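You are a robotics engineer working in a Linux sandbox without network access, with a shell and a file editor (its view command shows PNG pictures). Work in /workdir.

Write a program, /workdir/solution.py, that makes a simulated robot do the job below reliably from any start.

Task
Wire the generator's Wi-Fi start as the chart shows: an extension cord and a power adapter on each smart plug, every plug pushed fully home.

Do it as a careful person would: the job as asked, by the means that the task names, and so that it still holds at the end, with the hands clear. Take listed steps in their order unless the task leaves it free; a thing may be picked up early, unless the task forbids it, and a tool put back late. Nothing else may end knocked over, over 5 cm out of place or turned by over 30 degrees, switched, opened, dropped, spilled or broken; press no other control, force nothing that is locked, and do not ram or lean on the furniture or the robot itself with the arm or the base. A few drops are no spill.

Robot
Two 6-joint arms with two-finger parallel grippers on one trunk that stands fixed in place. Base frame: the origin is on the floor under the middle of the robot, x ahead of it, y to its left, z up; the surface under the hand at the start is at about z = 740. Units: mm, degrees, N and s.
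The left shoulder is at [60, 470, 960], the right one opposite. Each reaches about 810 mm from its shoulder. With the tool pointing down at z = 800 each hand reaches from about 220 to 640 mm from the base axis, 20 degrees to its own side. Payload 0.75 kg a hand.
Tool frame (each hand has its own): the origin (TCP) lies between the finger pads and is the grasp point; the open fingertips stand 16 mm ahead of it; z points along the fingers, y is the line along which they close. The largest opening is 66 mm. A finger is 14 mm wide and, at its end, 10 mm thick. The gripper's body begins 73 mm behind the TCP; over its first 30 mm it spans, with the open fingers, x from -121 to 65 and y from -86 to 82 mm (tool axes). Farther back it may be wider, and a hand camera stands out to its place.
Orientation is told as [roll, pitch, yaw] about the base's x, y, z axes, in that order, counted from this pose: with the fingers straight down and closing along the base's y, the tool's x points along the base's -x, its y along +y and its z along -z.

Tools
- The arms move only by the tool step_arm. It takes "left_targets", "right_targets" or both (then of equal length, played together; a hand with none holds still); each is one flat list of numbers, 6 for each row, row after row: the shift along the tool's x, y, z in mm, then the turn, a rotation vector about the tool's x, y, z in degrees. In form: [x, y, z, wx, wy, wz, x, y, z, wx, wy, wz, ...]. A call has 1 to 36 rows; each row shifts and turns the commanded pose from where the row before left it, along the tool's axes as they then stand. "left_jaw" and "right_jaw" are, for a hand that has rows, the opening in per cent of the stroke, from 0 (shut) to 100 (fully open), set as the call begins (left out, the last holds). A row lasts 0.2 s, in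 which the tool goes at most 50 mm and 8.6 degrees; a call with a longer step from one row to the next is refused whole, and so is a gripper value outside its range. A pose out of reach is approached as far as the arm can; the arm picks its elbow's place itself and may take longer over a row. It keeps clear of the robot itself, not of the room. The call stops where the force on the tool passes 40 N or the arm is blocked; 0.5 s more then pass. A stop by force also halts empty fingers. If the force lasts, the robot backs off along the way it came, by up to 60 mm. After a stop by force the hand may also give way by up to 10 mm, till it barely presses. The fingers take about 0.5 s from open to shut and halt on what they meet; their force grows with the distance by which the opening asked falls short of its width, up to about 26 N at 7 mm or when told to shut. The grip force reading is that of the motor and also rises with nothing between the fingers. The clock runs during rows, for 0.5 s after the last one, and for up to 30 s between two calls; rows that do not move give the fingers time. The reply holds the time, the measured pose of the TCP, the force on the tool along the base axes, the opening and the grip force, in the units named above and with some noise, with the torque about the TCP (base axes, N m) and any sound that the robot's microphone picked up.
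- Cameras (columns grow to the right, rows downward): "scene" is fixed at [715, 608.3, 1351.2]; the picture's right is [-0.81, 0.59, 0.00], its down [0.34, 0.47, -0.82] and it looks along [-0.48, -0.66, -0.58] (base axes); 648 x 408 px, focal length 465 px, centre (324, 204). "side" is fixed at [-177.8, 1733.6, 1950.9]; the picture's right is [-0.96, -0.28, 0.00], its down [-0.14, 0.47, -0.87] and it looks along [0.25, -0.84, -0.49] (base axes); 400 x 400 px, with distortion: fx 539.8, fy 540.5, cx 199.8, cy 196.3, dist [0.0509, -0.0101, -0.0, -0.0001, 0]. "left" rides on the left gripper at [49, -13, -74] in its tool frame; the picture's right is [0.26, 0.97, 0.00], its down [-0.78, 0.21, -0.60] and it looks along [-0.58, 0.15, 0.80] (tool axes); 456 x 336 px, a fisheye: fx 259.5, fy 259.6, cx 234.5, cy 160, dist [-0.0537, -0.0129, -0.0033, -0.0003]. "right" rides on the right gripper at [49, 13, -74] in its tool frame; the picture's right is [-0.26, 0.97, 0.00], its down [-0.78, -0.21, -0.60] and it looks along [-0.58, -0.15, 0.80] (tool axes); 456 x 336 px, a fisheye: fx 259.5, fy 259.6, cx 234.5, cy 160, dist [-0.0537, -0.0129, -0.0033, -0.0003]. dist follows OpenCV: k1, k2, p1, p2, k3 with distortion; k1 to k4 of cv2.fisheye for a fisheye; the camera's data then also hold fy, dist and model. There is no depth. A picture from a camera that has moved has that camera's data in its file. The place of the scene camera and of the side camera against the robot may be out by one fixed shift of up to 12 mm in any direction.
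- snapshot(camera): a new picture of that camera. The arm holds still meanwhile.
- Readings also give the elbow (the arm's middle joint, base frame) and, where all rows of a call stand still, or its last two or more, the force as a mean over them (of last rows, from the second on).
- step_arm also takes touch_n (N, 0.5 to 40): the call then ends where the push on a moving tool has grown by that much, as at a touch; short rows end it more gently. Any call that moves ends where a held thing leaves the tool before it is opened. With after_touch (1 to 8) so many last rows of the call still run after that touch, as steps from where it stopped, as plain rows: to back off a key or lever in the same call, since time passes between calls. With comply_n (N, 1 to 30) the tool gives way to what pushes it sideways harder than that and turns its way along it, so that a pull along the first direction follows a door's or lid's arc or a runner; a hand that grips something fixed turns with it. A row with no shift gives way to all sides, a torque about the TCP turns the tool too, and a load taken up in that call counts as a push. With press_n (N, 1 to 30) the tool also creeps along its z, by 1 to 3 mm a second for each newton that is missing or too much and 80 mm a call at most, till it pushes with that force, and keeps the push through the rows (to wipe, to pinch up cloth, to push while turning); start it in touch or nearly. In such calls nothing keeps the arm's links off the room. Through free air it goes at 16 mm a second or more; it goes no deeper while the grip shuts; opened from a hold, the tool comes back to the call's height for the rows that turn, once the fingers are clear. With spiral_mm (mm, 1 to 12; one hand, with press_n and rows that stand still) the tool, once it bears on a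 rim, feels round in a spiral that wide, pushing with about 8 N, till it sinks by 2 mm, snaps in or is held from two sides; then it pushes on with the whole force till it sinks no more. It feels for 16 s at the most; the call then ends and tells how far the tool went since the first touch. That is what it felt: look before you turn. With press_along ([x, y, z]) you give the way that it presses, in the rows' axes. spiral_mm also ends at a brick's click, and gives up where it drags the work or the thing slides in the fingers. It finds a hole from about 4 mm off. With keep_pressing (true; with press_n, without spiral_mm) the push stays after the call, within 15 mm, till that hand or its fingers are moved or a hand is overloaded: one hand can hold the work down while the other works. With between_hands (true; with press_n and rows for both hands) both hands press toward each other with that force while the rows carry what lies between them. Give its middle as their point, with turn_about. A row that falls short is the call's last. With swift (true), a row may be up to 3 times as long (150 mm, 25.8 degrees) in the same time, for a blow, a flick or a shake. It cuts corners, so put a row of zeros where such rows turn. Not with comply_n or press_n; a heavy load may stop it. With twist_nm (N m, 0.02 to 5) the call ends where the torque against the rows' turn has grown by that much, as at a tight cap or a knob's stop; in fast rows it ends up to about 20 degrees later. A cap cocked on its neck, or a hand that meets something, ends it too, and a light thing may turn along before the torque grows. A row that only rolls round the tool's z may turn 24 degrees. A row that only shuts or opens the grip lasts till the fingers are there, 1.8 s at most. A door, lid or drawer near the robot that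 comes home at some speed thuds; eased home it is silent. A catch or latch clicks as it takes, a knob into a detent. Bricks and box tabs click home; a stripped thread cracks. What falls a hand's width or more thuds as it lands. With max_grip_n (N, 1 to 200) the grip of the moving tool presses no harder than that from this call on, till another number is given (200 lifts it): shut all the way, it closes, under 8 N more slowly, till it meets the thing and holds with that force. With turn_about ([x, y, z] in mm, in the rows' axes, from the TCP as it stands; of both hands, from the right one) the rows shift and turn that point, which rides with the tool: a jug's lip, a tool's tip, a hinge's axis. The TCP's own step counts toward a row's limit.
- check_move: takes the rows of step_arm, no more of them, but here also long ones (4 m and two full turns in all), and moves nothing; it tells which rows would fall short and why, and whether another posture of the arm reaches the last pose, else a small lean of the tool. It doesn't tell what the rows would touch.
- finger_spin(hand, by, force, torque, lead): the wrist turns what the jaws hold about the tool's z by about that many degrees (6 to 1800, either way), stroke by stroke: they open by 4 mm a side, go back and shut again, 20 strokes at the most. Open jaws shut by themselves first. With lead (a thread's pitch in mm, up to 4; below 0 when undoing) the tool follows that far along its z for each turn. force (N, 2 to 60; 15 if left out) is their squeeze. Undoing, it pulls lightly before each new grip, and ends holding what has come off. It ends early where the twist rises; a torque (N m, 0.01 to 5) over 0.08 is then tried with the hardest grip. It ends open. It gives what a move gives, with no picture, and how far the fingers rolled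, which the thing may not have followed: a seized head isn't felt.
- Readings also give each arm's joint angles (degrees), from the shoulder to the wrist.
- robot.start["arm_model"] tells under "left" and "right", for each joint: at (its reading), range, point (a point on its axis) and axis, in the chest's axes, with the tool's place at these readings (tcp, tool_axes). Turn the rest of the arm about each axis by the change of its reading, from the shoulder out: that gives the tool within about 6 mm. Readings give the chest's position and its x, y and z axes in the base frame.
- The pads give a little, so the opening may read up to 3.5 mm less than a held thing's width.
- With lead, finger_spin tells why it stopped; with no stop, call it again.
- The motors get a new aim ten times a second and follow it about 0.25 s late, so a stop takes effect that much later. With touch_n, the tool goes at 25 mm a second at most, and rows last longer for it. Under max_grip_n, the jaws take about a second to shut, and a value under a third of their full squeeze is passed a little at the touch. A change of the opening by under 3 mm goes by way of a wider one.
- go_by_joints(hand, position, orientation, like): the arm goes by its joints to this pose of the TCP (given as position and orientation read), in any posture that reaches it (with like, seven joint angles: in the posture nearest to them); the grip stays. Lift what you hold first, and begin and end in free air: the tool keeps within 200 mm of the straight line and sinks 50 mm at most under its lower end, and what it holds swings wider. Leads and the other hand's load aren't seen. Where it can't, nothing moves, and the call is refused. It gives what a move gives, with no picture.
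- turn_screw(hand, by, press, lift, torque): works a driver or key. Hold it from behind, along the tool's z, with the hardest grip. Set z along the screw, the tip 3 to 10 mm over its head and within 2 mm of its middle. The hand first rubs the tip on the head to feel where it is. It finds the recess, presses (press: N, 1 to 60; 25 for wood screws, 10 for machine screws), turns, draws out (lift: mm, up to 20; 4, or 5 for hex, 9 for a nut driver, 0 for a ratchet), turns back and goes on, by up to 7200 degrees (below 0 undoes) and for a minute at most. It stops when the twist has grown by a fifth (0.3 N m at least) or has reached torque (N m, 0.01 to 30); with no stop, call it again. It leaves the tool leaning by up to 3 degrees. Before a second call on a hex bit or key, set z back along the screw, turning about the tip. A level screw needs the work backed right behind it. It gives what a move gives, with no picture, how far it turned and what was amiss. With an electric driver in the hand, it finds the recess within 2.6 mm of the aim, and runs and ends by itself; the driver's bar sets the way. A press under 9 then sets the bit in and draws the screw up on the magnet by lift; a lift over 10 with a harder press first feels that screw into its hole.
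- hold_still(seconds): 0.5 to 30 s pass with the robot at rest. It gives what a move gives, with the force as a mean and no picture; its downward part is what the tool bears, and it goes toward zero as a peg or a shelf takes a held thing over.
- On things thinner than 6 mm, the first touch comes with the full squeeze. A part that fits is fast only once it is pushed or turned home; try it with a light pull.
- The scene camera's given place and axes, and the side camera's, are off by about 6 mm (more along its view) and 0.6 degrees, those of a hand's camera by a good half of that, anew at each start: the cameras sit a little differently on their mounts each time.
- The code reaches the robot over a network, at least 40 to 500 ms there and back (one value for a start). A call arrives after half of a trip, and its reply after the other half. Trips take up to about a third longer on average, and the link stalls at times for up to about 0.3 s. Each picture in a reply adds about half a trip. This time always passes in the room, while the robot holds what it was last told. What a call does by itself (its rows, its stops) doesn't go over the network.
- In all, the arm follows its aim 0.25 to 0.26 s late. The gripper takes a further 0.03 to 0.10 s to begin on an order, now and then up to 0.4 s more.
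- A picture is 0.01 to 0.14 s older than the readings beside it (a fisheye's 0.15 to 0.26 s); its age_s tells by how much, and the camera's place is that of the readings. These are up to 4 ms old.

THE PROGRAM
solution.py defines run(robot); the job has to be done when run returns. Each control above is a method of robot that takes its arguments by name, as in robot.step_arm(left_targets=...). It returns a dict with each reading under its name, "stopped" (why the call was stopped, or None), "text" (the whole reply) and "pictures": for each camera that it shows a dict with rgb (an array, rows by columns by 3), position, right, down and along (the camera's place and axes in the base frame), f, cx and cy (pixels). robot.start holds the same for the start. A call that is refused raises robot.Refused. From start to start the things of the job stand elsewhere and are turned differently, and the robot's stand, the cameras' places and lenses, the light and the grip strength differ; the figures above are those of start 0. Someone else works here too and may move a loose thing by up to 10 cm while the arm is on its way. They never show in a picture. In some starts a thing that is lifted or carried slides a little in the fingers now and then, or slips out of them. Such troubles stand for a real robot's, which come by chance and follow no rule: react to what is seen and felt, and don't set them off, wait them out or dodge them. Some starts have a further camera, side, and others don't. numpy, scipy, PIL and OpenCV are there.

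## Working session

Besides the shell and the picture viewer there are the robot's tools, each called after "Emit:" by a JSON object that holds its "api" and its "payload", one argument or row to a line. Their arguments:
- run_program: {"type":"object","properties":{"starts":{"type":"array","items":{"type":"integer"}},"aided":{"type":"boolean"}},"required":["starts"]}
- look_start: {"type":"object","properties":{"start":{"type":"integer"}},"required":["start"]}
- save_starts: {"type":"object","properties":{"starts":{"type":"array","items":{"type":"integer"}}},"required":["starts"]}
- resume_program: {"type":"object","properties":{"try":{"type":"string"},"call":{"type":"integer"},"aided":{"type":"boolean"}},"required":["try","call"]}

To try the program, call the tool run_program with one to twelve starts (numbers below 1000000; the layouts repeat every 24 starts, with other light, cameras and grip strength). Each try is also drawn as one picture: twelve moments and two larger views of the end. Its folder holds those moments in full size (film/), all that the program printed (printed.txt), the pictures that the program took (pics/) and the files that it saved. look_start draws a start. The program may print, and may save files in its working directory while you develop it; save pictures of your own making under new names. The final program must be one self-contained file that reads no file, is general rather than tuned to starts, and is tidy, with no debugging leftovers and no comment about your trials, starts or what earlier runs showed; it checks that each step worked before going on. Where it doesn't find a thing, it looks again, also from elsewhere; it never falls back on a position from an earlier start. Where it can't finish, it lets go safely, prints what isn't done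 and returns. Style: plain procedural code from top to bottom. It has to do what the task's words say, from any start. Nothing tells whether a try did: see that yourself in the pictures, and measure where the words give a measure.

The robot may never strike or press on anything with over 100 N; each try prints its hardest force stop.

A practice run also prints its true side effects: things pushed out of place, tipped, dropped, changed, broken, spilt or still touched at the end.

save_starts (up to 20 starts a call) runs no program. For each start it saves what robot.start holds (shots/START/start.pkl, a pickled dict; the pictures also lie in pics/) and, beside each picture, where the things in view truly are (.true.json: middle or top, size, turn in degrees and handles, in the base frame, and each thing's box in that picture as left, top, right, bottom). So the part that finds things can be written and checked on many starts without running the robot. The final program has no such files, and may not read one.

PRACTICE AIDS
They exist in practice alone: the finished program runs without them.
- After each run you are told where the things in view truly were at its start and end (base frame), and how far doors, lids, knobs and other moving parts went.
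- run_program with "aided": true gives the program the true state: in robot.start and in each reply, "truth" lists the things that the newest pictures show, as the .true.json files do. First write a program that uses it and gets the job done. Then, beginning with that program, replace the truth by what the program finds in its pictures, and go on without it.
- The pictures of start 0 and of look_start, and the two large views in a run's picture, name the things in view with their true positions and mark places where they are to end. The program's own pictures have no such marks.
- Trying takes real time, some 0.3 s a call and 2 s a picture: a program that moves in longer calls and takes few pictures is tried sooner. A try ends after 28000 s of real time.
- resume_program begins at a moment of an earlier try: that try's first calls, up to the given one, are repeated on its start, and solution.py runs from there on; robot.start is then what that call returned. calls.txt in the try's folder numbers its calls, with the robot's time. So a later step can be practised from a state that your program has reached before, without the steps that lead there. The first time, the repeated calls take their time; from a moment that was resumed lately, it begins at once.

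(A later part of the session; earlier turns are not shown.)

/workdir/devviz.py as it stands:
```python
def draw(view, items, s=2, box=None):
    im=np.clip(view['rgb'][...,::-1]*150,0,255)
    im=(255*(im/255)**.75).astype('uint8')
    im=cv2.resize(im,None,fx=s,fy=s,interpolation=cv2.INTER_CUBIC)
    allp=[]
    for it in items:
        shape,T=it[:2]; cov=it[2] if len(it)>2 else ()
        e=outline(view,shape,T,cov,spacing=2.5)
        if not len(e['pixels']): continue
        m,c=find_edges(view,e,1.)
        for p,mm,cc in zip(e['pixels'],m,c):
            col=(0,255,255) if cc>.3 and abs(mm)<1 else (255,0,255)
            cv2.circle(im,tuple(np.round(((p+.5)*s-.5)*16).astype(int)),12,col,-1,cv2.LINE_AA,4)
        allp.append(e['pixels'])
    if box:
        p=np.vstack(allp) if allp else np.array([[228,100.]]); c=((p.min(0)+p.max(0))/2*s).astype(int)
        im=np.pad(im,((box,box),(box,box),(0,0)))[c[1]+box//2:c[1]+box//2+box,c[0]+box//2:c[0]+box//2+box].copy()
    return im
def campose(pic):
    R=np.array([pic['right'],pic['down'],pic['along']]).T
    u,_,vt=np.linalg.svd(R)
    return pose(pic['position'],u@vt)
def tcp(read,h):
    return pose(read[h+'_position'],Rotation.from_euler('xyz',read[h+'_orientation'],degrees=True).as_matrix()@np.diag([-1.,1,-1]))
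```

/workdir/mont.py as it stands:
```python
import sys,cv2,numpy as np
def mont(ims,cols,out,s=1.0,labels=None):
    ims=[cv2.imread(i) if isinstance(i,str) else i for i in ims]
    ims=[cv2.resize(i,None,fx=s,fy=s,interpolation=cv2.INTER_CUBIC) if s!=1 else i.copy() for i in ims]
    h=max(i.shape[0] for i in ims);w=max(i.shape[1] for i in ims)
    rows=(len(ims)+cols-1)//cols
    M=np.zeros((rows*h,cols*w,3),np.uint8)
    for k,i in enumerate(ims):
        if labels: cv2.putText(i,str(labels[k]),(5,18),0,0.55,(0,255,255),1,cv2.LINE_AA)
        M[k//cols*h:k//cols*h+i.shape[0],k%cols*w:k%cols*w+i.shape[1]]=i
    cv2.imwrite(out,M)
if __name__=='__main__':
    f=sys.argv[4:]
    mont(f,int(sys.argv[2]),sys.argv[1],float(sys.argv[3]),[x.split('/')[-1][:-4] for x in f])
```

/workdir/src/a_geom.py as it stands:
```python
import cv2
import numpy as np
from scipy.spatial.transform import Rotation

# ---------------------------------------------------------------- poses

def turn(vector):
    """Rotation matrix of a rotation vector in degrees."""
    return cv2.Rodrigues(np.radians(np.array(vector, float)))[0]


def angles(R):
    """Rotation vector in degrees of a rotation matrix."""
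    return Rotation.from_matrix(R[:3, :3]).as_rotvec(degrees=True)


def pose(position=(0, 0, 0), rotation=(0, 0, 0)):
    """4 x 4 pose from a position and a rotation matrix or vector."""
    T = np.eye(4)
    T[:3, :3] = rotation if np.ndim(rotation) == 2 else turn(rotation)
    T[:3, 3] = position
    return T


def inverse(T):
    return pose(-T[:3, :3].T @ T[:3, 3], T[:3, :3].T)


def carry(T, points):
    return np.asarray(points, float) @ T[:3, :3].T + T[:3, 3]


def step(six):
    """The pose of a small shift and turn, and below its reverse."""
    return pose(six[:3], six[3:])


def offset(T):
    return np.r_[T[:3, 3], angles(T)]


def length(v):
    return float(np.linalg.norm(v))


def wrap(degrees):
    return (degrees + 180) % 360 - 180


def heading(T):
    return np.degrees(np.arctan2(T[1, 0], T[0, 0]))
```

View /workdir/start0/pics/000_scene.png

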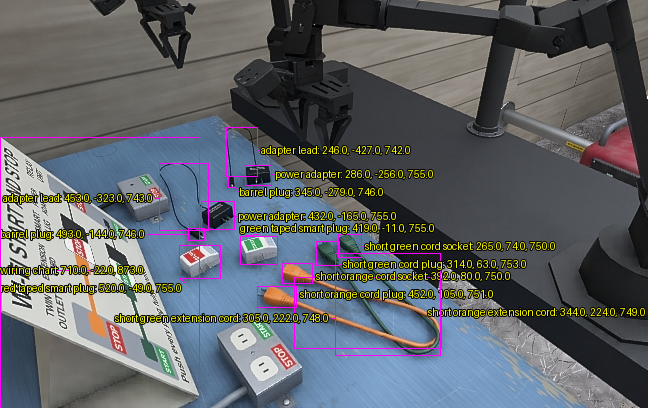

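```bash
cd /workdir; cat ba.py | head -60; cat e3.py; python3 -c "
import json
d=json.load(open('shots/0/pics/000_scene.true.json'));print(json.dumps(d)[:3500])"; ls shots/0/pics; tail -5 runs/006_start0/calls.txt; cat joint2.py | head -80
```

```text
exec(open('src/a_geom.py').read()+open('src/c_vision.py').read()+open('devviz.py').read())
import pickle
from mont import mont
np.set_printoptions(precision=2, suppress=True, linewidth=170)
def loops_of(shape,T):
    out=[]
    for k,(s,m) in enumerate(shape['solids']):
        if m: out.append(('solids',k,rim(carry(T,s))[0]))
    eye=inverse(T)[:3,3]
    for k,(mark,m) in enumerate(shape['marks']):
        facing=np.cross(mark,np.roll(mark,-1,0)).sum(0); sight=eye-mark.mean(0)
        if facing@sight>.25*length(facing)*length(sight): out.append(('marks',k,np.arange(len(mark))[::-1]))
    return out
def bundle(make,P,sig,obs,reaches,verbose=True):
    """obs: dict(view, key (pose id), arg, cover, keep(points))  ; poses: obs['pose'] shared dict(T,prior,spread)"""
    names=[k for k in P if sig.get(k,2)>0]; P0=dict(P); n=len(names)
    poses={id(o['pose']):o['pose'] for o in obs}; idx={k:n+6*i for i,k in enumerate(poses)}
    N=n+6*len(poses)
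    for reach in reaches:
        H=np.zeros((N,N));g=np.zeros(N);cache={};res=[]
        for o in obs:
            a=o.get('arg')
            if a not in cache: cache[a]=[make(P,a)]+[make({**P,k:P[k]+.01},a) for k in names]
            sh=cache[a];T=o['pose']['T'];v=o['view']
            e=outline(v,sh[0],T,o.get('cover',()),2.)
            if len(e['points'])<8: o['match']=0; continue
            miss,clear=find_edges(v,e,reach)
            if 'keep' in o: clear=clear*o['keep'](e['points'])
            seen=carry(T,e['points'])
            slope=np.stack([np.sum((project(v,seen+.01*T[:3,i])-e['pixels'])*e['normals'],1) for i in range(3)],1)/.01
            Jp=np.zeros((len(miss),n))
            for num,(kind,k,c) in enumerate(loops_of(sh[0],T)):
                m=np.where(e['loops']==num)[0]
                if not len(m): continue
                V=sh[0][kind][k][0]; A=V[c];B=V[np.roll(c,-1)];D=B-A
                t=np.clip(np.einsum('ijk,jk->ij',e['points'][m,None]-A,D)/((D*D).sum(1)+1e-12),0,1)
                d=np.linalg.norm(A+t[...,None]*D-e['points'][m,None],axis=2);j=d.argmin(1);t=t[np.arange(len(m)),j][:,None]
                for i in range(n):
                    dV=(sh[i+1][kind][k][0]-V)/.01
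                    Jp[m,i]=((dV[c[j]]*(1-t)+dV[np.roll(c,-1)[j]]*t)*slope[m]).sum(1)
            J=np.c_[Jp,slope,np.radians(np.cross(e['points'],slope))]
            w=clear/(1+(miss/(.6*reach))**2)**2/(.7+.35*reach)**2
            o['match']=np.mean(clear*np.exp(-.5*miss**2)); res.append(miss[(clear>.5)&(abs(miss)<2)])
            if o['match']<o.get('least',0)*(reach<=1.5): w=w*0
            ii=np.r_[np.arange(n),idx[id(o['pose'])]+np.arange(6)]
            H[np.ix_(ii,ii)]+=(J.T*w)@J; g[ii]+=(J.T*w)@miss
        for i,k in enumerate(names):
            s=1/sig.get(k,2)**2; 
            if reach>2: s*=1e3
            H[i,i]+=s; g[i]+=s*(P0[k]-P[k])
        for k,p in poses.items():
            ii=idx[k]+np.arange(6); E=np.eye(6)
            K=np.diag(1/np.square(np.array(p['spread'],float)))
            if p.get('camera'):   # prior is on the camera's place in the shape's axes
                f=lambda T: offset(inverse(inverse(p['prior']))@inverse(T))
                r=f(p['T']); E=np.array([(f(p['T']@step(d*.01))-r)/.01 for d in np.eye(6)]).T
            else: r=offset(inverse(p['prior'])@p['T'])
            H[np.ix_(ii,ii)]+=E.T@K@E; g[ii]-=E.T@K@r
        x=np.linalg.solve(H,g)
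        for i,k in enumerate(names): P[k]+=x[i]
def run(robot):
    init(robot)
    T={}
    for t in robot.start['truth']:
        T.setdefault(t['name'],t)
    cam={h:np.array([49,-13*SIDE[h],-74.]) for h in SIDE}
    jgo('left',[330,400,1000],tool(0,0))
    jobs=[('right','green taped smart plug',None),('right','power adapter',None),('right','barrel plug',None),('right','relay',[505,-350,775]),('left','outlet',[545,215,780])]
    for h,name,c in jobs:
        if h=='left' and S['right'][0][2]<900: jgo('right',[350,-350,1000],tool(0,0))
        c=np.array(c if c else T[name]['centre'],float)
        for yaw in ([-150,-90,-45,0,45,90,150] if name not in('relay','outlet') else [-80,-40,0,40,80]):
            for tilt in [25,-20] if name not in('relay','outlet') else [15,-10]:
                R=tool(yaw,tilt); C=R@cam[h]; d=R@(np.array([5,0,45.])-cam[h]); 
                k=max(1,(c[2]-(max(810,c[2]+60)+C[2]))/d[2])
                p=c-k*d-C
                if seed(h,p,R) is None: continue
                body=np.array([[x,y,z] for x in(-121,65) for y in (-86,82) for z in (-80,-120)])@R.T+p
                if (body[:,0]-.55*(body[:,2]-740)).max()>(600 if len(name)>6 else 640): continue
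                jgo(h,p,R); snap(h,f'{name} {yaw} {tilt}')
    jgo('right',[330,-120,830],tool(-60,25))
    for o in [100,80,60,40,20,0]:
        play('right',[S['right']]*4,right_jaw=o); snap('right','jaw%d'%o)
    jgo('right',[350,-350,1000],tool(0,0))
    jgo('left',[400,330,830],tool(45,25))
    for o in [100,80,60,40,20,0]:
        play('left',[S['left']]*4,left_jaw=o); snap('left','jaw%d'%o)

    save()
{"time_s": 0.0, "things": [{"name": "short orange extension cord", "centre": [344.0, 224.0, 749.0], "corners": [[271.0, 299.0, 751.0], [379.0, 101.0, 750.0], [435.0, 133.0, 751.0], [314.0, 323.0, 746.0]], "top_z": 753.0, "box": [294, 277, 441, 348]}, {"name": "short orange cord socket", "centre": [392.0, 80.0, 750.0], "size": [27.0, 21.0, 52.0], "yaw": -149.0, "tilt": 91, "foot_top_z": [739.0, 761.0], "box": [282, 263, 312, 283]}, {"name": "short orange cord plug", "centre": [452.0, 105.0, 751.0], "size": [27.0, 21.0, 68.0], "yaw": -149.0, "tilt": 89, "foot_top_z": [740.0, 762.0], "box": [257, 286, 296, 307]}, {"name": "short green extension cord", "centre": [305.0, 222.0, 748.0], "corners": [[268.0, 99.0, 750.0], [319.0, 96.0, 755.0], [339.0, 320.0, 746.0], [296.0, 328.0, 753.0]], "top_z": 755.0, "box": [335, 253, 440, 355]}, {"name": "short green cord socket", "centre": [265.0, 74.0, 750.0], "size": [27.0, 21.0, 52.0], "yaw": 175.0, "tilt": 90, "foot_top_z": [740.0, 761.0], "box": [338, 234, 361, 257]}, {"name": "short green cord plug", "centre": [314.0, 63.0, 753.0], "size": [27.0, 21.0, 68.0], "yaw": 172.0, "tilt": 86, "foot_top_z": [739.0, 766.0], "box": [316, 241, 339, 265]}, {"name": "adapter lead", "centre": [453.0, -323.0, 743.0], "corners": [[409.0, -441.0, 741.0], [454.0, -448.0, 741.0], [499.0, -165.0, 746.0], [441.0, -194.0, 755.0]], "top_z": 756.0, "box":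 [159, 163, 208, 230]}, {"name": "power adapter", "centre": [432.0, -165.0, 755.0], "size": [56.0, 30.0, 63.0], "yaw": 17.0, "tilt": 90, "foot_top_z": [740.0, 770.0], "box": [201, 201, 234, 229]}, {"name": "barrel plug", "centre": [493.0, -144.0, 746.0], "size": [13.0, 13.0, 46.0], "yaw": 17.0, "tilt": 90, "foot_top_z": [740.0, 753.0], "box": [188, 228, 204, 240]}, {"name": "adapter lead", "centre": [246.0, -427.0, 742.0], "corners": [[175.0, -532.0, 737.0], [217.0, -548.0, 742.0], [337.0, -299.0, 746.0], [274.0, -283.0, 755.0]], "top_z": 756.0, "box": [226, 127, 257, 176]}, {"name": "power adapter", "centre": [286.0, -256.0, 755.0], "size": [56.0, 30.0, 63.0], "yaw": -24.0, "tilt": 90, "foot_top_z": [740.0, 770.0], "box": [245, 165, 271, 185]}, {"name": "barrel plug", "centre": [345.0, -279.0, 746.0], "size": [13.0, 13.0, 46.0], "yaw": -24.0, "tilt": 90, "foot_top_z": [740.0, 753.0], "box": [228, 176, 235, 187]}, {"name": "green taped smart plug", "centre": [419.0, -11.0, 755.0], "size": [62.0, 31.0, 52.0], "yaw": 168.0, "tilt": 90, "foot_top_z": [740.0, 771.0], "box": [240, 236, 277, 264]}, {"name": "red taped smart plug", "centre": [520.0, -49.0, 755.0], "size": [62.0, 31.0, 52.0], "yaw": -172.0, "tilt": 90, "foot_top_z": [740.0, 771.0], "box": [179, 245, 220, 278]}, {"name": "wiring chart", "centre": [710.0, -22.0, 873.0], "size": [420.0, 193.0, 265.0], "yaw": -95.0, "tilt": 0, "foot_top_z": [740.0, 1005.0], "box": [0, 137, 199, 408]}]}
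000_left.json
000_left.png
000_left.true.json
000_right.json
000_right.png
000_right.true.json
000_scene.json
000_scene.png
000_scene.true.json
000_side.json
000_side.png
000_side.true.json
124 170.8 s snapshot
125 172.4 s step_arm
126 172.4 s snapshot
127 174.0 s step_arm
128 174.1 s snapshot
exec(open('ba.py').read()+open('shapes0.py').read())
obs,C,O,K,_=pickle.load(open('joint0.pkl','rb'));C0=[c.copy() for c in C]
MK=dict(smart=smart,adapter=adapter,barrel=barrel,cord=cord,outlet=box,relay=box)
idx={};n=0
for kind,(P,sig) in K.items():
    for k in P:
        if sig.get(k,2)>0: idx[kind,k]=n;n+=1
P0={k:dict(v[0]) for k,v in K.items()};W0={k:o[2].copy() for k,o in O.items()}
oi={k:n+6*i for i,k in enumerate(O)};ci=n+6*len(O);N=ci+6*len(C)
def adj(T): return np.array([offset(inverse(T)@inverse(step(d*.01))@T)/.01 for d in np.eye(6)]).T
for it,reach in enumerate([0]*4+[2]*5+[1.5]*3+[1]*6):
    H=np.zeros((N,N));g=np.zeros(N);cache={};res=[]
    for o in obs:
        kind,a,W,_=O[o['k']];P=K[kind][0];names=[k for k in P if (kind,k) in idx]
        T=inverse(C[o['cam']])@W;v=o['view']
        pi=np.r_[oi[o['k']]+np.arange(6),ci+6*o['cam']+np.arange(6)];E=np.c_[np.eye(6),adj(T)]
        if (kind,a) not in cache: cache[kind,a]=[MK[kind](P,a)]+[MK[kind]({**P,k:P[k]+.01},a) for k in names]
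        sh=cache[kind,a]
        if reach==0:
            Hh=edge_equations(v,sh[0],o['T'],o['cover'],1)[0]; r=offset(inverse(T)@o['T']); 
            Hh=Hh/(1+(r@Hh@r)/(300 if it>1 else 1e9))
            H[np.ix_(pi,pi)]+=E.T@Hh@E;g[pi]+=E.T@Hh@r;continue
        e=outline(v,sh[0],T,o['cover'],2.)
        if len(e['points'])<8: continue
        miss,clear=find_edges(v,e,reach);seen=carry(T,e['points'])
        slope=np.stack([np.sum((project(v,seen+.01*T[:3,i])-e['pixels'])*e['normals'],1) for i in range(3)],1)/.01
        Jp=np.zeros((len(miss),len(names)))
        for num,(kk,k,c) in enumerate(loops_of(sh[0],T)):
            m=np.where(e['loops']==num)[0]
            if not len(m): continue
            V=sh[0][kk][k][0]; A=V[c];B=V[np.roll(c,-1)];D=B-A
            t=np.clip(np.einsum('ijk,jk->ij',e['points'][m,None]-A,D)/((D*D).sum(1)+1e-12),0,1)
            d=np.linalg.norm(A+t[...,None]*D-e['points'][m,None],axis=2);j=d.argmin(1);t=t[np.arange(len(m)),j][:,None]
            for i in range(len(names)):
                dV=(sh[i+1][kk][k][0]-V)/.01
                Jp[m,i]=((dV[c[j]]*(1-t)+dV[np.roll(c,-1)[j]]*t)*slope[m]).sum(1)
        J=np.c_[Jp,np.c_[slope,np.radians(np.cross(e['points'],slope))]@E]
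        w=clear/(1+(miss/(.6*reach))**2)**2/(.7+.35*reach)**2
        o['match']=np.mean(clear*np.exp(-.5*miss**2)); res.append(miss[(clear>.5)&(abs(miss)<2)])
        ii=np.r_[[idx[kind,k] for k in names],pi].astype(int)
        H[np.ix_(ii,ii)]+=(J.T*w)@J; g[ii]+=(J.T*w)@miss
    for (kind,k),i in idx.items():
        s=1/K[kind][1].get(k,2)**2;H[i,i]+=s;g[i]+=s*(P0[kind][k]-K[kind][0][k])
    for k,o in O.items():
        ii=oi[k]+np.arange(6);s=1/np.square(o[3]);H[ii,ii]+=s;g[ii]+=s*offset(inverse(o[2])@W0[k])
    for i in range(len(C)):
        ii=ci+6*i+np.arange(6);s=1/np.square([12,12,12,4,4,4]);H[ii,ii]+=s;g[ii]+=s*offset(inverse(C[i])@C0[i])
    for k,kind in(('ou','outlet'),('re','relay')):
        J=np.zeros(N);J[oi[k]+2]=1;J[idx[kind,'H']]=-1;r=740-(O[k][2][2,3]-K[kind][0]['H']);H+=100*np.outer(J,J);g+=100*J*r
    x=np.linalg.solve(H,g)
    for (kind,k),i in idx.items(): K[kind][0][k]+=x[i]
    for k,o in O.items(): o[2]=o[2]@step(x[oi[k]:oi[k]+6])
    for i in range(len(C)): C[i]=C[i]@step(x[ci+6*i:ci+6*i+6])
S=np.sqrt(np.diag(np.linalg.inv(H)))
for kind,(P,_) in K.items(): print(kind,' '.join(f'{k}={P[k]:.2f}' + (f'({S[idx[kind,k]]:.1f})' if S[idx[kind,k]]>.25 else '') for k in P if (kind,k) in idx))
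print('rms',np.concatenate(res).std())
for k,o in O.items(): print(k,offset(inverse(W0[k])@o[2]),np.percentile([q['match'] for q in obs if q['k']==k] or [0],[0,20,50]))
CAM={'left':MOUNT['left']@step([.65,.44,1.47,-.22,-.08,-.11]),'right':MOUNT['right']@step([-3.36,1.94,5.3,.07,.29,.1])}
for h in CAM:
    R=[]
    for i in range(len(C)):
        m=[o for o in obs if o['cam']==i]
        if m[0]['h']!=h or len(m)<2: continue
        Tt=C[i]@inverse(CAM[h]);Tr=C0[i]@inverse(CAM[h]);R.append(np.r_[Tt[:3,3]-Tr[:3,3],angles(Tt@inverse(Tr)),angles(inverse(Tr)@Tt)])
    print(h,len(R),np.mean(R,0),np.std(R,0))
sel=[]
for k in('a1','b1','op','ou','re'):
    m=sorted([o for o in obs if o['k']==k],key=lambda o:length(o['T'][:3,3]));sel+=m[:6:2]
mont([draw(o['view'],[(MK[O[o['k']][0]](K[O[o['k']][0]][0],O[o['k']][1]),inverse(C[o['cam']])@O[o['k']][2],o['cover'])],{'a':2.2,'b':4}.get(o['k'][0],2.5 if o['k']=='op' else 1.3),380) for o in sel],5,'v/a.png')
pickle.dump((obs,C,O,K,C0),open('joint1.pkl','wb'))
```

```bash
cd /workdir; python3 -c "
import pickle
s=pickle.load(open('shots/0/start.pkl','rb'))
for k,v in s.items():
    if k=='pictures':
        for c,p in v.items(): print(c,{a:(b if a!='rgb' else b.shape) for a,b in p.items()})
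    else: print(k,repr(v)[:1500])
"; python3 mont.py v/m.png 3 0.9 shots/1/pics/000_scene.png shots/2/pics/000_scene.png shots/3/pics/000_scene.png shots/10/pics/000_scene.png shots/15/pics/000_scene.png shots/20/pics/000_scene.png
```

```text
stopped None
text 'time: 0.0\nleft_position: [346.7, 69.9, 1003.5]\nleft_orientation: [0.6, 0.4, 0.0]\nleft_force: [0.4, 0.4, -0.2]\nleft_torque: [-0.05, -0.03, -0.03]\nleft_opening: 66.2\nleft_finger_force: 0.1\nleft_joint angles: [54.4, 28.4, 0.0, 60.2, 0.0, 92.2, 54.3]\nleft_elbow: [173.2, 312.5, 1196.4]\nright_position: [423.6, -305.5, 1053.7]\nright_orientation: [-0.2, 0.6, 0.1]\nright_force: [0.0, -0.9, 0.6]\nright_torque: [-0.01, -0.04, -0.01]\nright_opening: 66.2\nright_finger_force: 0.0\nright_joint angles: [24.3, 8.1, 0.0, 81.0, 0.1, 91.5, 24.2]\nright_elbow: [153.1, -427.9, 1249.2]\nchest position: [-0.1, -0.1, 960.0]\nchest axes: [[1.0, 0.0, 0.0], [0.0, 1.0, 0.0], [0.0, 0.0, 1.0]]'
time 0.0
left_position [346.7, 69.9, 1003.5]
left_orientation [0.6, 0.4, 0.0]
left_force [0.4, 0.4, -0.2]
left_torque [-0.05, -0.03, -0.03]
left_opening 66.2
left_finger_force 0.1
left_joint angles [54.4, 28.4, 0.0, 60.2, 0.0, 92.2, 54.3]
left_elbow [173.2, 312.5, 1196.4]
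right_position [423.6, -305.5, 1053.7]
right_orientation [-0.2, 0.6, 0.1]
right_force [0.0, -0.9, 0.6]
right_torque [-0.01, -0.04, -0.01]
right_opening 66.2
right_finger_force 0.0
right_joint angles [24.3, 8.1, 0.0, 81.0, 0.1, 91.5, 24.2]
right_elbow [153.1, -427.9, 1249.2]
chest position [-0.1, -0.1, 960.0]
chest axes [[1.0, 0.0, 0.0], [0.0, 1.0, 0.0], [0.0, 0.0, 1.0]]
scene {'position': array([ 715. ,  608.3, 1351.2]), 'right': array([-0.8107,  0.5854,  0.    ]), 'down': array([ 0.3374,  0.4673, -0.8172]), 'along': array([-0.4784, -0.6625, -0.5764]), 'f': 464.8, 'cx': 324.0, 'cy': 204.0, 'age_s': 0.124, 'rgb': (408, 648, 3)}
right {'position': array([ 376.4, -292.6, 1127.9]), 'right': array([ 0.255 ,  0.9669, -0.0044]), 'down': array([ 0.7818, -0.2035,  0.5893]), 'along': array([ 0.5689, -0.1537, -0.8079]), 'f': 259.5, 'cx': 234.5, 'cy': 160.0, 'fy': 259.6, 'dist': array([-0.0537, -0.0129, -0.0033, -0.0003]), 'model': 'fisheye', 'age_s': 0.19, 'rgb': (336, 456, 3)}
left {'position': array([ 298.9,   55.9, 1076.8]), 'right': array([-0.2557,  0.9667,  0.0127]), 'down': array([0.7794, 0.1984, 0.5943]), 'along': array([ 0.5719,  0.1619, -0.8042]), 'f': 259.5, 'cx': 234.5, 'cy': 160.0, 'fy': 259.6, 'dist': array([-0.0537, -0.0129, -0.0033, -0.0003]), 'model': 'fisheye', 'age_s': 0.166, 'rgb': (336, 456, 3)}
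side {'position': array([-177.8, 1733.6, 1950.9]), 'right': array([-0.9596, -0.2815,  0.    ]), 'down': array([-0.1373,  0.4681, -0.8729]), 'along': array([ 0.2457, -0.8376, -0.4879]), 'f': 539.8, 'cx': 199.8, 'cy': 196.3, 'fy': 540.5, 'dist': array([ 0.0509, -0.0101, -0.    , -0.0001,  0.    ]), 'model': 'radial', 'age_s': 0.11, 'rgb': (400, 400, 3)}
arm_model {'left': {'at': [54.4, 28.36, 0.0, 60.2, -0.03, 92.18, 54.35], 'range': [[-175.0, 175.0], [-104.0, 70.0], [0.0, 0.0], [2.0, 178.0], [-175.0, 175.0], [-105.0, 126.0], [-175.0, 175.0]], 'point': [[60.0, 470.0, -48.1], [60.0, 470.0, 0.0], [60.0, 470.0, 0.0], [173.4, 311.5, 235.7], [289.8, 148.9, 240.7], [348.0, 67.7, 243.2], [347.3, 68.8, 138.5]], 'axis': [[0.0, 0.0, -1.0], [0.8131, 0.5821, 0.0], [0.0, 0.0, 0.0], [0.8131, 0.5821, 0.0], [-0.5819, 0.8129, -0.0251], [0.8131, 0.5821, 0.0005], [0.0071, -0.0107, 0.9999]], 'slides': [False, False, False, False, False, False, False], 'tcp': [346.7, 69.8, 43.5], 'tool_axes': [[-1.0, 0.0001, 0.0063], [0.0002, 0.9999, 0.0107], [-0.0063, 0.0107, -0.9999]]}, 'right': {'at': [24.27, 8.1, 0.0, 80.99, 0.11, 91.53, 24.17], 'range': [[-175.0, 175.0], [-104.0, 70.0], [0.0, 0.0], [2.0, 178.0], [-175.0, 175.0], [-105.0, 126.0], [-175.0, 175.0]], 'point': [[60.0, -470.0, -48.0], [60.0, -470.0, 0.0], [60.0, -470.0, 0.0], [152.3, -428.4, 288.6], [334.6, -346.2, 291.8], [425.7, -305.1, 293.4], [424.6, -305.4, 188.6]], 'axis': [[0.0, 0.0, 1.0], [-0.4111, 0.9116, 0.0], [0.0, 0.0, 0.0], [-0.4111, 0.9116, 0.0], [0.9115, 0.411, 0.0159], [-0.4111, 0.9116, 0.002], [-0.0107, -0.0027, -0.9999]], 'slides': [False, False, False, False, False, False, False], 'tcp': [423.7, -305.6, 93.6], 'tool_axes': [[-1.0, -0.0011, 0.0099], [-0.0011, 1.0, -0.0027], [-0.0099, -0.0027, -0.9999]]}}
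```

View /workdir/v/m.png

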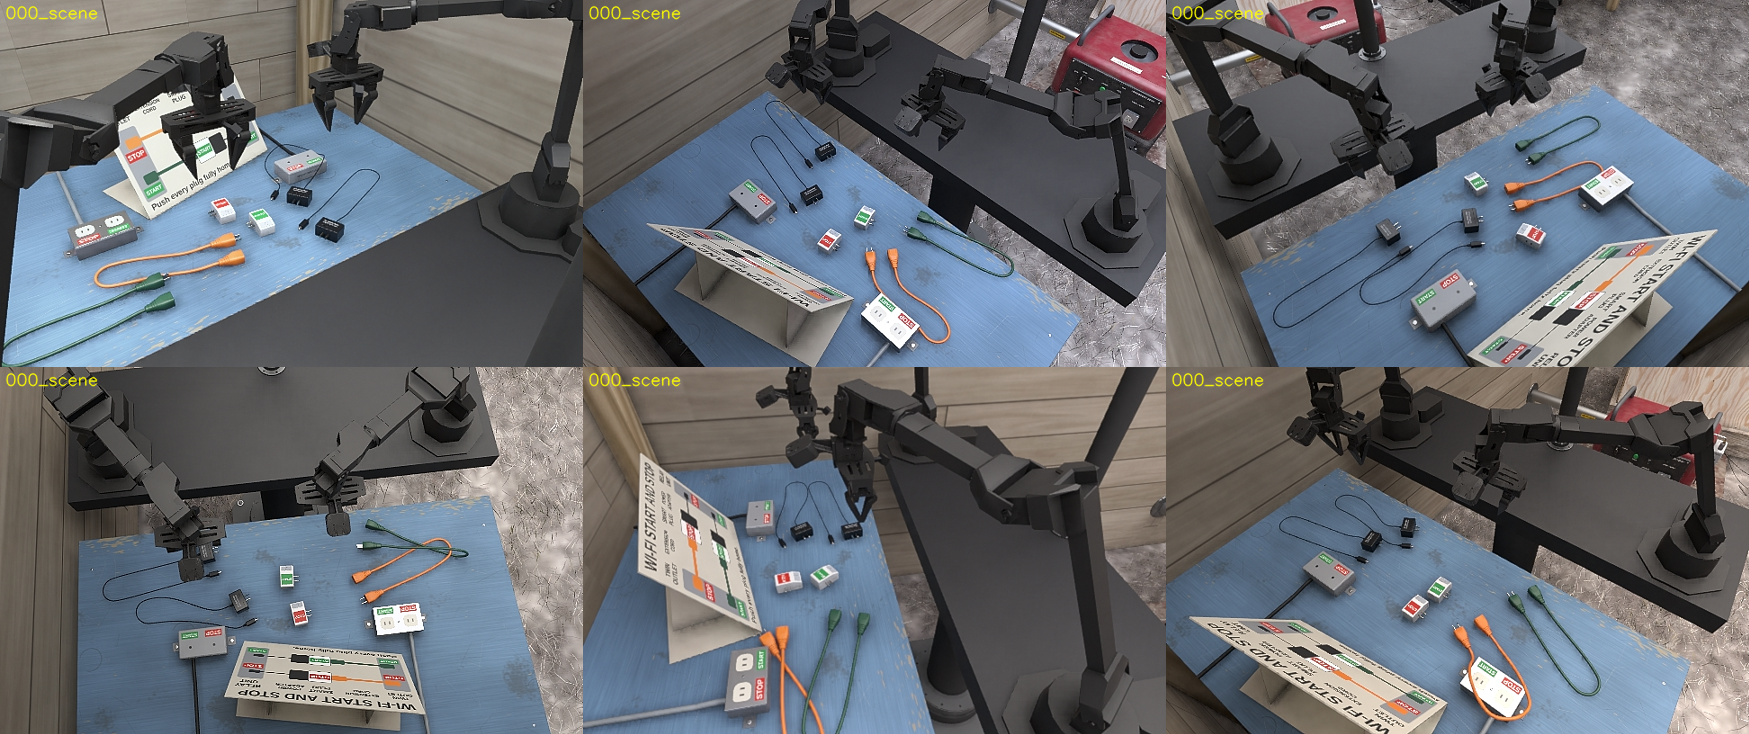

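```bash
cd /workdir; python3 -c "
import pickle,numpy as np
np.set_printoptions(precision=2,suppress=True)
obs,C,O,K,C0=pickle.load(open('joint1.pkl','rb'))
for k,(P,s) in K.items(): print(k,{a:round(float(b),2) for a,b in P.items()})
for k,o in O.items(): print(k,o[0],o[1],o[2][:3,3],np.degrees(np.arctan2(o[2][1,0],o[2][0,0])))
"; sed -n 60,90p ba.py; cat fing1.py; python3 -c "
import pickle
L=pickle.load(open('runs/005_start0/log.pkl','rb'));print(L[3]['read']['text'])"
```

```text
smart {'bl': 15.21, 'bt': 0.79, 'bh': 3.15, 'bs': 6.35, 'sw': 1.52, 'sh': 4.05, 'xb': -37.09, 'ya': -25.8, 'yb': 35.96, 'ys': 16.94, 'r': 2.86, 'zt': 15.87, 'zb': -15.5, 'ze': 9.78, 'zb2': -13.89, 'tx': 0.0, 't0': -34.03, 't1': -3.26, 't2': -19.46, 't3': 10.2, 'tz': 0.1, 'sy': -0.21, 'sz': -0.35}
adapter {'bl': 15.21, 'bt': 0.8, 'bh': 3.15, 'bs': 6.34, 'xb': -35.9, 'w': 27.71, 'h': 15.0, 'r': 2.39, 'y': 0.02, 'z': 0.0}
barrel {'w': 6.32, 'e': 0.84, 'r': 2.8, 'xb': -25.84, 'r1': 3.72, 'r2': 2.03, 'xt': -36.96, 'rt': 1.41, 'l': 8.48, 're': 0.4}
cord {'bl': 15.16, 'bt': 0.81, 'bh': 3.15, 'bs': 6.31, 'sw': 1.24, 'sh': 3.87, 'e': 1.11, 'w0': 13.3, 'h0': 10.76, 'r0': 5.42, 'x1': -19.66, 'w1': 13.25, 'h1': 10.14, 'r1': 4.77, 'x2': -31.09, 'w2': 9.7, 'h2': 8.09, 'r2': 5.46, 'w3': 9.84, 'h3': 8.68, 'x4': -51.37, 'w4': 5.99}
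outlet {'l0': -40.44, 'l1': -23.59, 's': 31.08, 'lw': 21.96, 'lz': 0.12, 'sh': 3.89, 'sw': 1.34, 'ss': 6.37, 'fz': 0.0, 'fx': 16.04, 'fy': 18.54, 'fr': 11.66, 'x0': -44.77, 'x1': 28.82, 'w': 61.83, 'H': 38.22, 'r': 1.12}
relay {'l0': -39.45, 'l1': -22.62, 's': 31.06, 'lw': 21.95, 'lz': 0.0, 'hr': 3.07, 'x0': -47.51, 'x1': 26.95, 'w': 62.25, 'H': 37.43, 'r': 4.85}
gs smart green [425.71  -1.57 755.47] 77.84184703870875
rs smart red [523.46 -37.24 755.52] 97.57981945301496
a1 adapter  [ 427.66 -149.59  754.99] 106.83340655714592
a2 adapter  [ 292.32 -241.37  755.  ] 66.01488698826527
b1 barrel  [ 488.96 -131.11  746.55] 106.69362580507702
b2 barrel  [ 350.71 -267.15  746.48] 66.10410850707987
os cord orange socket [405.6   57.72 750.82] -59.05607689861771
os2 cord orange socket [424.13  71.99 750.43] -46.363663959038696
op cord orange plug [461.76  89.5  750.39] -58.89196982192642
gc cord green socket [263.    48.28 750.36] -95.02799095333594
ou outlet outlet [547.83 200.87 778.23] 0.2560546085850469
re relay relay [ 550.12 -320.46  777.45] -0.06771071660050886
        for i,k in enumerate(names): P[k]+=x[i]
        for k,p in poses.items(): p['T']=p['T']@step(x[idx[k]:idx[k]+6])
    C=np.sqrt(np.diag(np.linalg.inv(H)))
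    if verbose:
        print(' '.join(f'{k}={P[k]:.2f}({C[i]:.2f})' for i,k in enumerate(names)))
        print('rms',np.concatenate(res).std(),'match',np.array([o['match'] for o in obs]))
    return P
MOUNT={'left':pose([48.55,-12.87,-73.9],[-31.147,-23.986,72.427]),'right':pose([48.55,12.87,-73.9],[-25.684,-33.359,100.793])}
exec(open('ba.py').read())
def make(P,o):
    V=np.array([[P['x0'],P['y0'],P['z0']],[P['x1'],P['y0'],P['z0']],[P['x2'],P['y2'],P['z2']],[P['x3'],P['y3'],-52],[14,P['y3']+1,-45],[P['x5'],P['y5'],-40],[-10,20,-52]])
    V=V+[0,o/2,0]
    return {'solids':[(V,'black'),(V*[1,-1,1],'black')],'marks':[]}
P=dict(x0=-4,y0=1,z0=18,x1=4,x2=4,y2=3,z2=17,x3=-17,y3=1,x5=16,y5=20)
obs=[];PO={}
L=pickle.load(open('runs/006_start0/log.pkl','rb'))
def po(k,h): return PO.setdefault((k,h),dict(T=inverse(MOUNT[h]),prior=inverse(MOUNT[h]),spread=[2,2,2,.3,.3,.3],camera=True))
keep=lambda p:p[:,2]>-22
for l in L[48:]:
    h=l['cam']; 
    if l['read'][h+'_opening']>5: obs.append(dict(view=develop(l['pic']),arg=l['read'][h+'_opening'],pose=po(0,h),keep=keep))
for i in range(1,40):
    d=pickle.load(open(f'shots/{i}/start.pkl','rb'))
    for h in('left','right'): obs.append(dict(view=develop(d['pictures'][h]),arg=66.2,pose=po(i,h),keep=keep))
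bundle(make,P,{k:5 for k in P},obs,[12,12,8,8,5,4,3]+[2]*8+[1.5]*4+[1]*4)
for h in('left','right'):
    A=np.array([offset(inverse(MOUNT[h])@inverse(p['T'])) for (k,hh),p in PO.items() if hh==h]);print(h,A[0],A.mean(0),A.std(0))
mont([draw(o['view'],[(make(P,o['arg']),o['pose']['T'])],1.4) for o in [obs[i] for i in (0,3,4,5,8,9)]],3,'v/a.png')
time: 20.2
left_position: [346.5, 70.0, 1002.4]
left_orientation: [0.6, 0.4, 0.0]
left_force: [0.9, -1.6, 0.3]
left_torque: [0.06, 0.05, 0.0]
left_opening: 66.2
left_finger_force: 0.0
left_joint angles: [54.4, 28.3, 0.0, 60.5, 0.0, 91.9, 54.4]
left_elbow: [173.2, 312.5, 1196.4]
right_position: [422.4, -11.8, 801.9]
right_orientation: [0.1, -12.4, -45.0]
right_force: [-4.3, -6.3, 0.4]
right_torque: [0.13, -0.02, 0.04]
right_opening: 66.2
right_finger_force: 0.1
right_joint angles: [55.8, 62.8, 0.0, 36.3, -12.2, 83.4, 102.4]
right_elbow: [226.2, -225.7, 1042.0]
right joints allow a turn about the tool's z of: [70.0, -270.0]
chest position: [-0.1, -0.1, 960.0]
chest axes: [[1.0, 0.0, 0.0], [0.0, 1.0, 0.0], [0.0, 0.0, 1.0]]
```

```bash
cd /workdir; cat > src/b_shapes.py <<'EOF'


# ---------------------------------------------------------------- the things, in mm
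# A shape is a set of convex solids and flat marks. A connector's x axis points the way it is pushed in
# (a socket's: the way it faces) from the middle of its mating face. A box's z axis points out of its sockets.

def corners(wide, high, radius):
    """Outline of a rectangle with rounded corners, from its half sizes."""
    arc = np.radians(np.linspace(0, 90, 5))
    return np.array([(sx * (wide - radius) + radius * np.cos(a), sy * (high - radius) + radius * np.sin(a))
                     for k, (sx, sy) in enumerate([(1, 1), (-1, 1), (-1, -1), (1, -1)]) for a in arc + k * np.pi / 2])


def loft(*sections):
    """A solid through cross sections (x, half width, half height, corner radius)."""
    return np.array([(x, y, z) for x, *size in sections for y, z in corners(*size)])


def block(low, high, radius):
    """A box with rounded edges."""
    middle, half = np.add(low, high) / 2, np.subtract(high, low) / 2
    return middle + loft(*[(way * (half[0] - radius + radius * np.sin(a)), half[1] - cut, half[2] - cut, radius - cut)
                           for way in (-1, 1) for a in np.radians([0, 30, 60, 85])
                           for cut in [radius * (1 - np.cos(a))]])


def rod(*sections):
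    return loft(*[(x, radius, radius, radius - .01) for x, radius in sections])


def patch(x0, x1, y0, y1, z):
    return np.array([(x0, y0, z), (x1, y0, z), (x1, y1, z), (x0, y1, z)], float)


def plate(y, *size):
    return np.c_[corners(*size) + (0, y), np.zeros(20)]


def slots(x, way):
    return [(np.array([(x, y - 1.3, -3.9), (x, y + 1.3, -3.9), (x, y + 1.3, 3.9), (x, y - 1.3, 3.9)])[::way], 'hole')
            for y in (-6.35, 6.35)]


BLADES = [(patch(0, 15.2, y - .8, y + .8, 3.15), 'white') for y in (-6.35, 6.35)]
SOCKET_GAP = 31.1


def cord_end(mix, prongs):
    body = loft((0, 12.2, 9.65, 4.3), (-1.1, 13.3, 10.75, 5.4), (-19.7, 13.25, 10.15, 4.8), (-31.1, 9.7, 8.1, 5.45))
    tail = loft((-31.1, 9.85, 8.7, 5.45), (-51.4, 6, 6, 5.99))
    return {'solids': [(body, mix), (tail, mix), (rod((-50, 4), (-60, 5)), None)] + (BLADES if prongs else []),
            'marks': [] if prongs else slots(0, 1)}


def smart_plug(mix):
    body = np.vstack([block((-37.1, -25.8, -15.5), (0, 19.8, 15.85), 2.85),
                      block((-37.1, -23.8, -13.9), (0, 35.95, 9.8), 2.85)])
    return {'solids': [(body, 'white')] + BLADES,
            'marks': [(patch(-34, -3.25, -19.45, 10.2, 15.95), mix)] + slots(-37.1, -1)}


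def adapter():
    return {'solids': [(block((-35.9, -27.7, -15), (0, 27.7, 15), 2.4), 'black'),
                       (rod((-35.9, 3.5), (-47, 2.5)), None)] + BLADES, 'marks': []}


def barrel():
    body = loft((0, 5.5, 5.5, 2), (-.85, 6.3, 6.3, 2.8), (-25, 6.3, 6.3, 2.8), (-25.85, 5.5, 5.5, 2))
    return {'solids': [(body, 'black'), (rod((-25.85, 3.7), (-37, 2)), 'black'),
                       (rod((0, 1.4), (7.3, 1.4), (8.5, .4)), 'white'), (rod((-36, 1.6), (-43, 2)), None)], 'marks': []}


def labels(x):
    """START lies toward a box's -y, STOP toward its +y."""
    return [(patch(x, x + 16.85, y - 21.95, y + 21.95, .1), mix)
            for y, mix in ((-SOCKET_GAP, 'green'), (SOCKET_GAP, 'red'))]


def outlet():
    marks = labels(-40.45)
    for y in (-SOCKET_GAP, SOCKET_GAP):
        marks += [(patch(-3.9, 3.9, y + side - 1.35, y + side + 1.35, 0), 'hole') for side in (-6.35, 6.35)]
        marks += [(plate(y, 16.05, 18.55, 11.65), 'bright')]
    return {'solids': [(block((-44.75, -61.85, -38.2), (28.8, 61.85, .1), 1.1), 'white')], 'marks': marks}


def relay():
    holes = [(plate(y, 3.07, 3.07, 3.06), 'hole') for y in (-SOCKET_GAP, SOCKET_GAP)]
    return {'solids': [(block((-47.5, -62.25, -37.45), (26.95, 62.25, 0), 4.85), 'white')],
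            'marks': labels(-39.45) + holes}


def fingers(opening):
    """The two fingers in the tool's axes."""
    tip = np.array([(-1.87, .1, 17.02), (8.17, .1, 17.02), (7.62, 2.09, 18.13), (-26.31, 6.75, -52), (14, 7.75, -45),
                    (19.68, 26, -40), (-10, 20, -52)]) + (0, opening / 2, 0)
    root = np.array([(x, y + opening / 2, z) for x, z in ((24, -40), (31, -52), (25, -75), (-20, -75), (-22, -52))
                     for y in (7, 32)])
    return {'solids': [(tip, 'black'), (tip * (1, -1, 1), 'black'), (root, None), (root * (1, -1, 1), None)],
            'marks': []}


SHAPES = {'green socket': cord_end('moss', False), 'green plug': cord_end('moss', True),
          'orange socket': cord_end('orange', False), 'orange plug': cord_end('orange', True),
          'green smart plug': smart_plug('green'), 'red smart plug': smart_plug('red'),
          'adapter': adapter(), 'barrel': barrel(), 'outlet': outlet(), 'relay': relay()}
EOF
cat > dev_arm.py <<'EOF'


# ---------------------------------------------------------------- the arms

SIDE = {'left': 1., 'right': -1.}
LOWEST = np.array([-172, -100, -85, -172, 12, -172.])
HIGHEST = np.array([172, 68, 85, 172, 122, 172.])
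WRIST_TO_TOOL = np.array([[0., 0, 1], [0, 1, 0], [-1, 0, 0]])
LINKS = [(2, (0, 0, 0)), (1, (60, 0, 300)), (1, (0, 0, 0)), (0, (300, 0, 0)), (1, (0, 0, 0)), (0, (200, 0, 0))]
FRICTION = np.array([.2, 1.15, .6, .28, .4, .35])
SAG = np.array([0, -.3, 0, 0, -.1, 0])
ROBOT = {}
HANDS = {hand: {} for hand in SIDE}


def tool(position, yaw, tilt):
    R = turn((0, 0, yaw)) @ turn((0, tilt, 0)) @ np.diag([-1., 1, -1])
    return pose(position, R)


def forward(hand, joints):
    T = pose((60, 470 * SIDE[hand], 960))
    for (axis, link), angle in zip(LINKS, joints):
        T = T @ pose(rotation=np.eye(3)[axis] * angle) @ pose(link)
    return T @ pose(rotation=WRIST_TO_TOOL)


def solve(hand, T):
    wrist = T[:3, 3] - 200 * T[:3, 2] - (60, 470 * SIDE[hand], 960)
    upper, bend = np.hypot(60, 300), np.arctan2(60, 300)
    span = length(wrist)
    shoulder = np.arccos(np.clip((upper ** 2 + span ** 2 - 300 ** 2) / (2 * upper * span), -1, 1))
    elbow = np.arccos(np.clip((upper ** 2 + 300 ** 2 - span ** 2) / (2 * upper * 300), -1, 1))
    rise = np.arctan2(wrist[2], length(wrist[:2]))
    q = np.degrees([np.arctan2(wrist[1], wrist[0]), np.pi / 2 - rise - shoulder - bend, np.pi / 2 - elbow + bend])
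    forearm = turn((0, 0, q[0])) @ turn((0, q[1] + q[2], 0))
    return np.r_[q, Rotation.from_matrix(forearm.T @ T[:3, :3] @ WRIST_TO_TOOL.T).as_euler('XYX', degrees=True)]


def slack(hand, T):
    q = solve(hand, T)
    return min((q - LOWEST).min(), (HIGHEST - q).min())


def reading(hand):
    reply = ROBOT['reply']
    R = Rotation.from_euler('xyz', reply[hand + '_orientation'], degrees=True).as_matrix()
    return pose(reply[hand + '_position'], R @ np.diag([-1., 1, -1]))


def begin(robot):
    ROBOT.update(robot=robot, reply=robot.start)
    for hand in SIDE:
        HANDS[hand].update(aim=reading(hand), lead=np.array([SAG - FRICTION, SAG + FRICTION]))


def play(paths, **options):
    count = max(map(len, paths.values()))
    for first in range(0, count, 36):
        arguments = dict(options)
        for hand, path in paths.items():
            aims = (path + path[-1:] * count)[first:min(first + 36, count)]
            rows = [offset(inverse(a) @ b) for a, b in zip([HANDS[hand]['aim']] + aims, aims)]
            arguments[hand + '_targets'] = np.ravel(rows).tolist()
            HANDS[hand]['aim'] = aims[-1]
        reply = ROBOT['reply'] = ROBOT['robot'].step_arm(**arguments)
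        extra = [l for l in reply['text'].split('\n') if not l.startswith(('time', 'left_', 'right_', 'chest', 'left joints', 'right joints', 'truth'))]
        if extra: print('   TEXT', extra)
        if reply['stopped'] or 'out of reach' in reply['text']:
            for hand in paths:
                HANDS[hand]['aim'] = reading(hand)
            return False
    return True


def between(hand, start, end, mm=35, degrees=7.5, straight=False):
    qa, qb = solve(hand, start), solve(hand, end)
    change = offset(inverse(start) @ end)
    for count in range(1, 200):
        parts = np.linspace(0, 1, count + 1)
        path = [start @ step(change * t) if straight else forward(hand, qa + (qb - qa) * t) for t in parts]
        rows = np.array([offset(inverse(a) @ b) for a, b in zip(path, path[1:])])
        if np.linalg.norm(rows[:, :3], axis=1).max() < mm and np.linalg.norm(rows[:, 3:], axis=1).max() < degrees:
            break
    return path[1:]


def led(hand, start, end):
    q = solve(hand, end)
    change = q - solve(hand, start)
    low, high = HANDS[hand]['lead']
    return forward(hand, q + (low + high) / 2 + (high - low) / 2 * np.clip(change / .04, -1, 1))


def move(hand, T, mm=35, degrees=7.5, straight=False, rest=1, **options):
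    start = reading(hand)
    path = between(hand, HANDS[hand]['aim'], led(hand, start, T), mm, degrees, straight)
    done = play({hand: path + path[-1:] * rest}, **options)
    q = solve(hand, reading(hand))
    change = q - solve(hand, start)
    lead = solve(hand, HANDS[hand]['aim']) - q
    ROBOT.setdefault('log', []).append((hand, solve(hand, start), solve(hand, T), q, lead))
    return done
EOF
cat > dev0.py <<'EOF'
import pickle, time
np.set_printoptions(precision=2, suppress=True, linewidth=170)
MOUNT={'left':pose([48.55,-12.87,-73.9],[-31.147,-23.986,72.427]),'right':pose([48.55,12.87,-73.9],[-25.684,-33.359,100.793])}
LOG=[]
def snap(c,tag=''):
    r=ROBOT['robot'].snapshot(camera=c)
    LOG.append(dict(tag=tag,cam=c,pic=r['pictures'][c],read={k:v for k,v in ROBOT['reply'].items() if k!='pictures'},truth=r.get('truth')))
    return r['pictures'][c]
def save():
    pickle.dump(LOG,open('log.pkl','wb')); pickle.dump(ROBOT.get('log'),open('moves.pkl','wb'))
EOF
cat > e4.py <<'EOF'
def run(robot):
    begin(robot)
    rng=np.random.default_rng(1)
    move('left',tool((330,400,1000),0,0))
    for T0 in [tool((400,-30,830),-90,33),tool((545,-330,850),0,-50)]:
        move('right',T0)
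        for size in [20]*6+[6]*10+[2]*10+[.7]*10:
            T=pose(rng.normal(size=3)*size/1.7)@(T0 if size>10 else reading('right'))@step(np.r_[0,0,0,rng.normal(size=3)*size/10])
            move('right',T,mm=max(size/2,2))
            l=ROBOT['log'][-1]
            print(size,'err',reading('right')[:3,3]-T[:3,3],'dq',l[2]-l[1],'e',l[3]-l[2])
    save()
EOF
cat > mk.sh <<'EOF'
#!/bin/bash
cat src/a_geom.py src/b_shapes.py src/c_vision.py "$@" > solution.py; python3 -m py_compile solution.py
EOF
chmod +x mk.sh; ./mk.sh dev_arm.py dev0.py e4.py; python3 -c "
exec(open('solution.py').read())
T=tool((400,-30,830),-90,33);q=solve('right',T);print(q,offset(inverse(T)@forward('right',q)),solve('right',tool((545,-330,850),0,-50)))"
```

```text
[ 44.24  36.37  -2.25  39.04  38.28 106.78] [ 0.  0. -0. -0.  0. -0.] [  22.88   23.01   28.28 -116.55   19.45  133.09]
```

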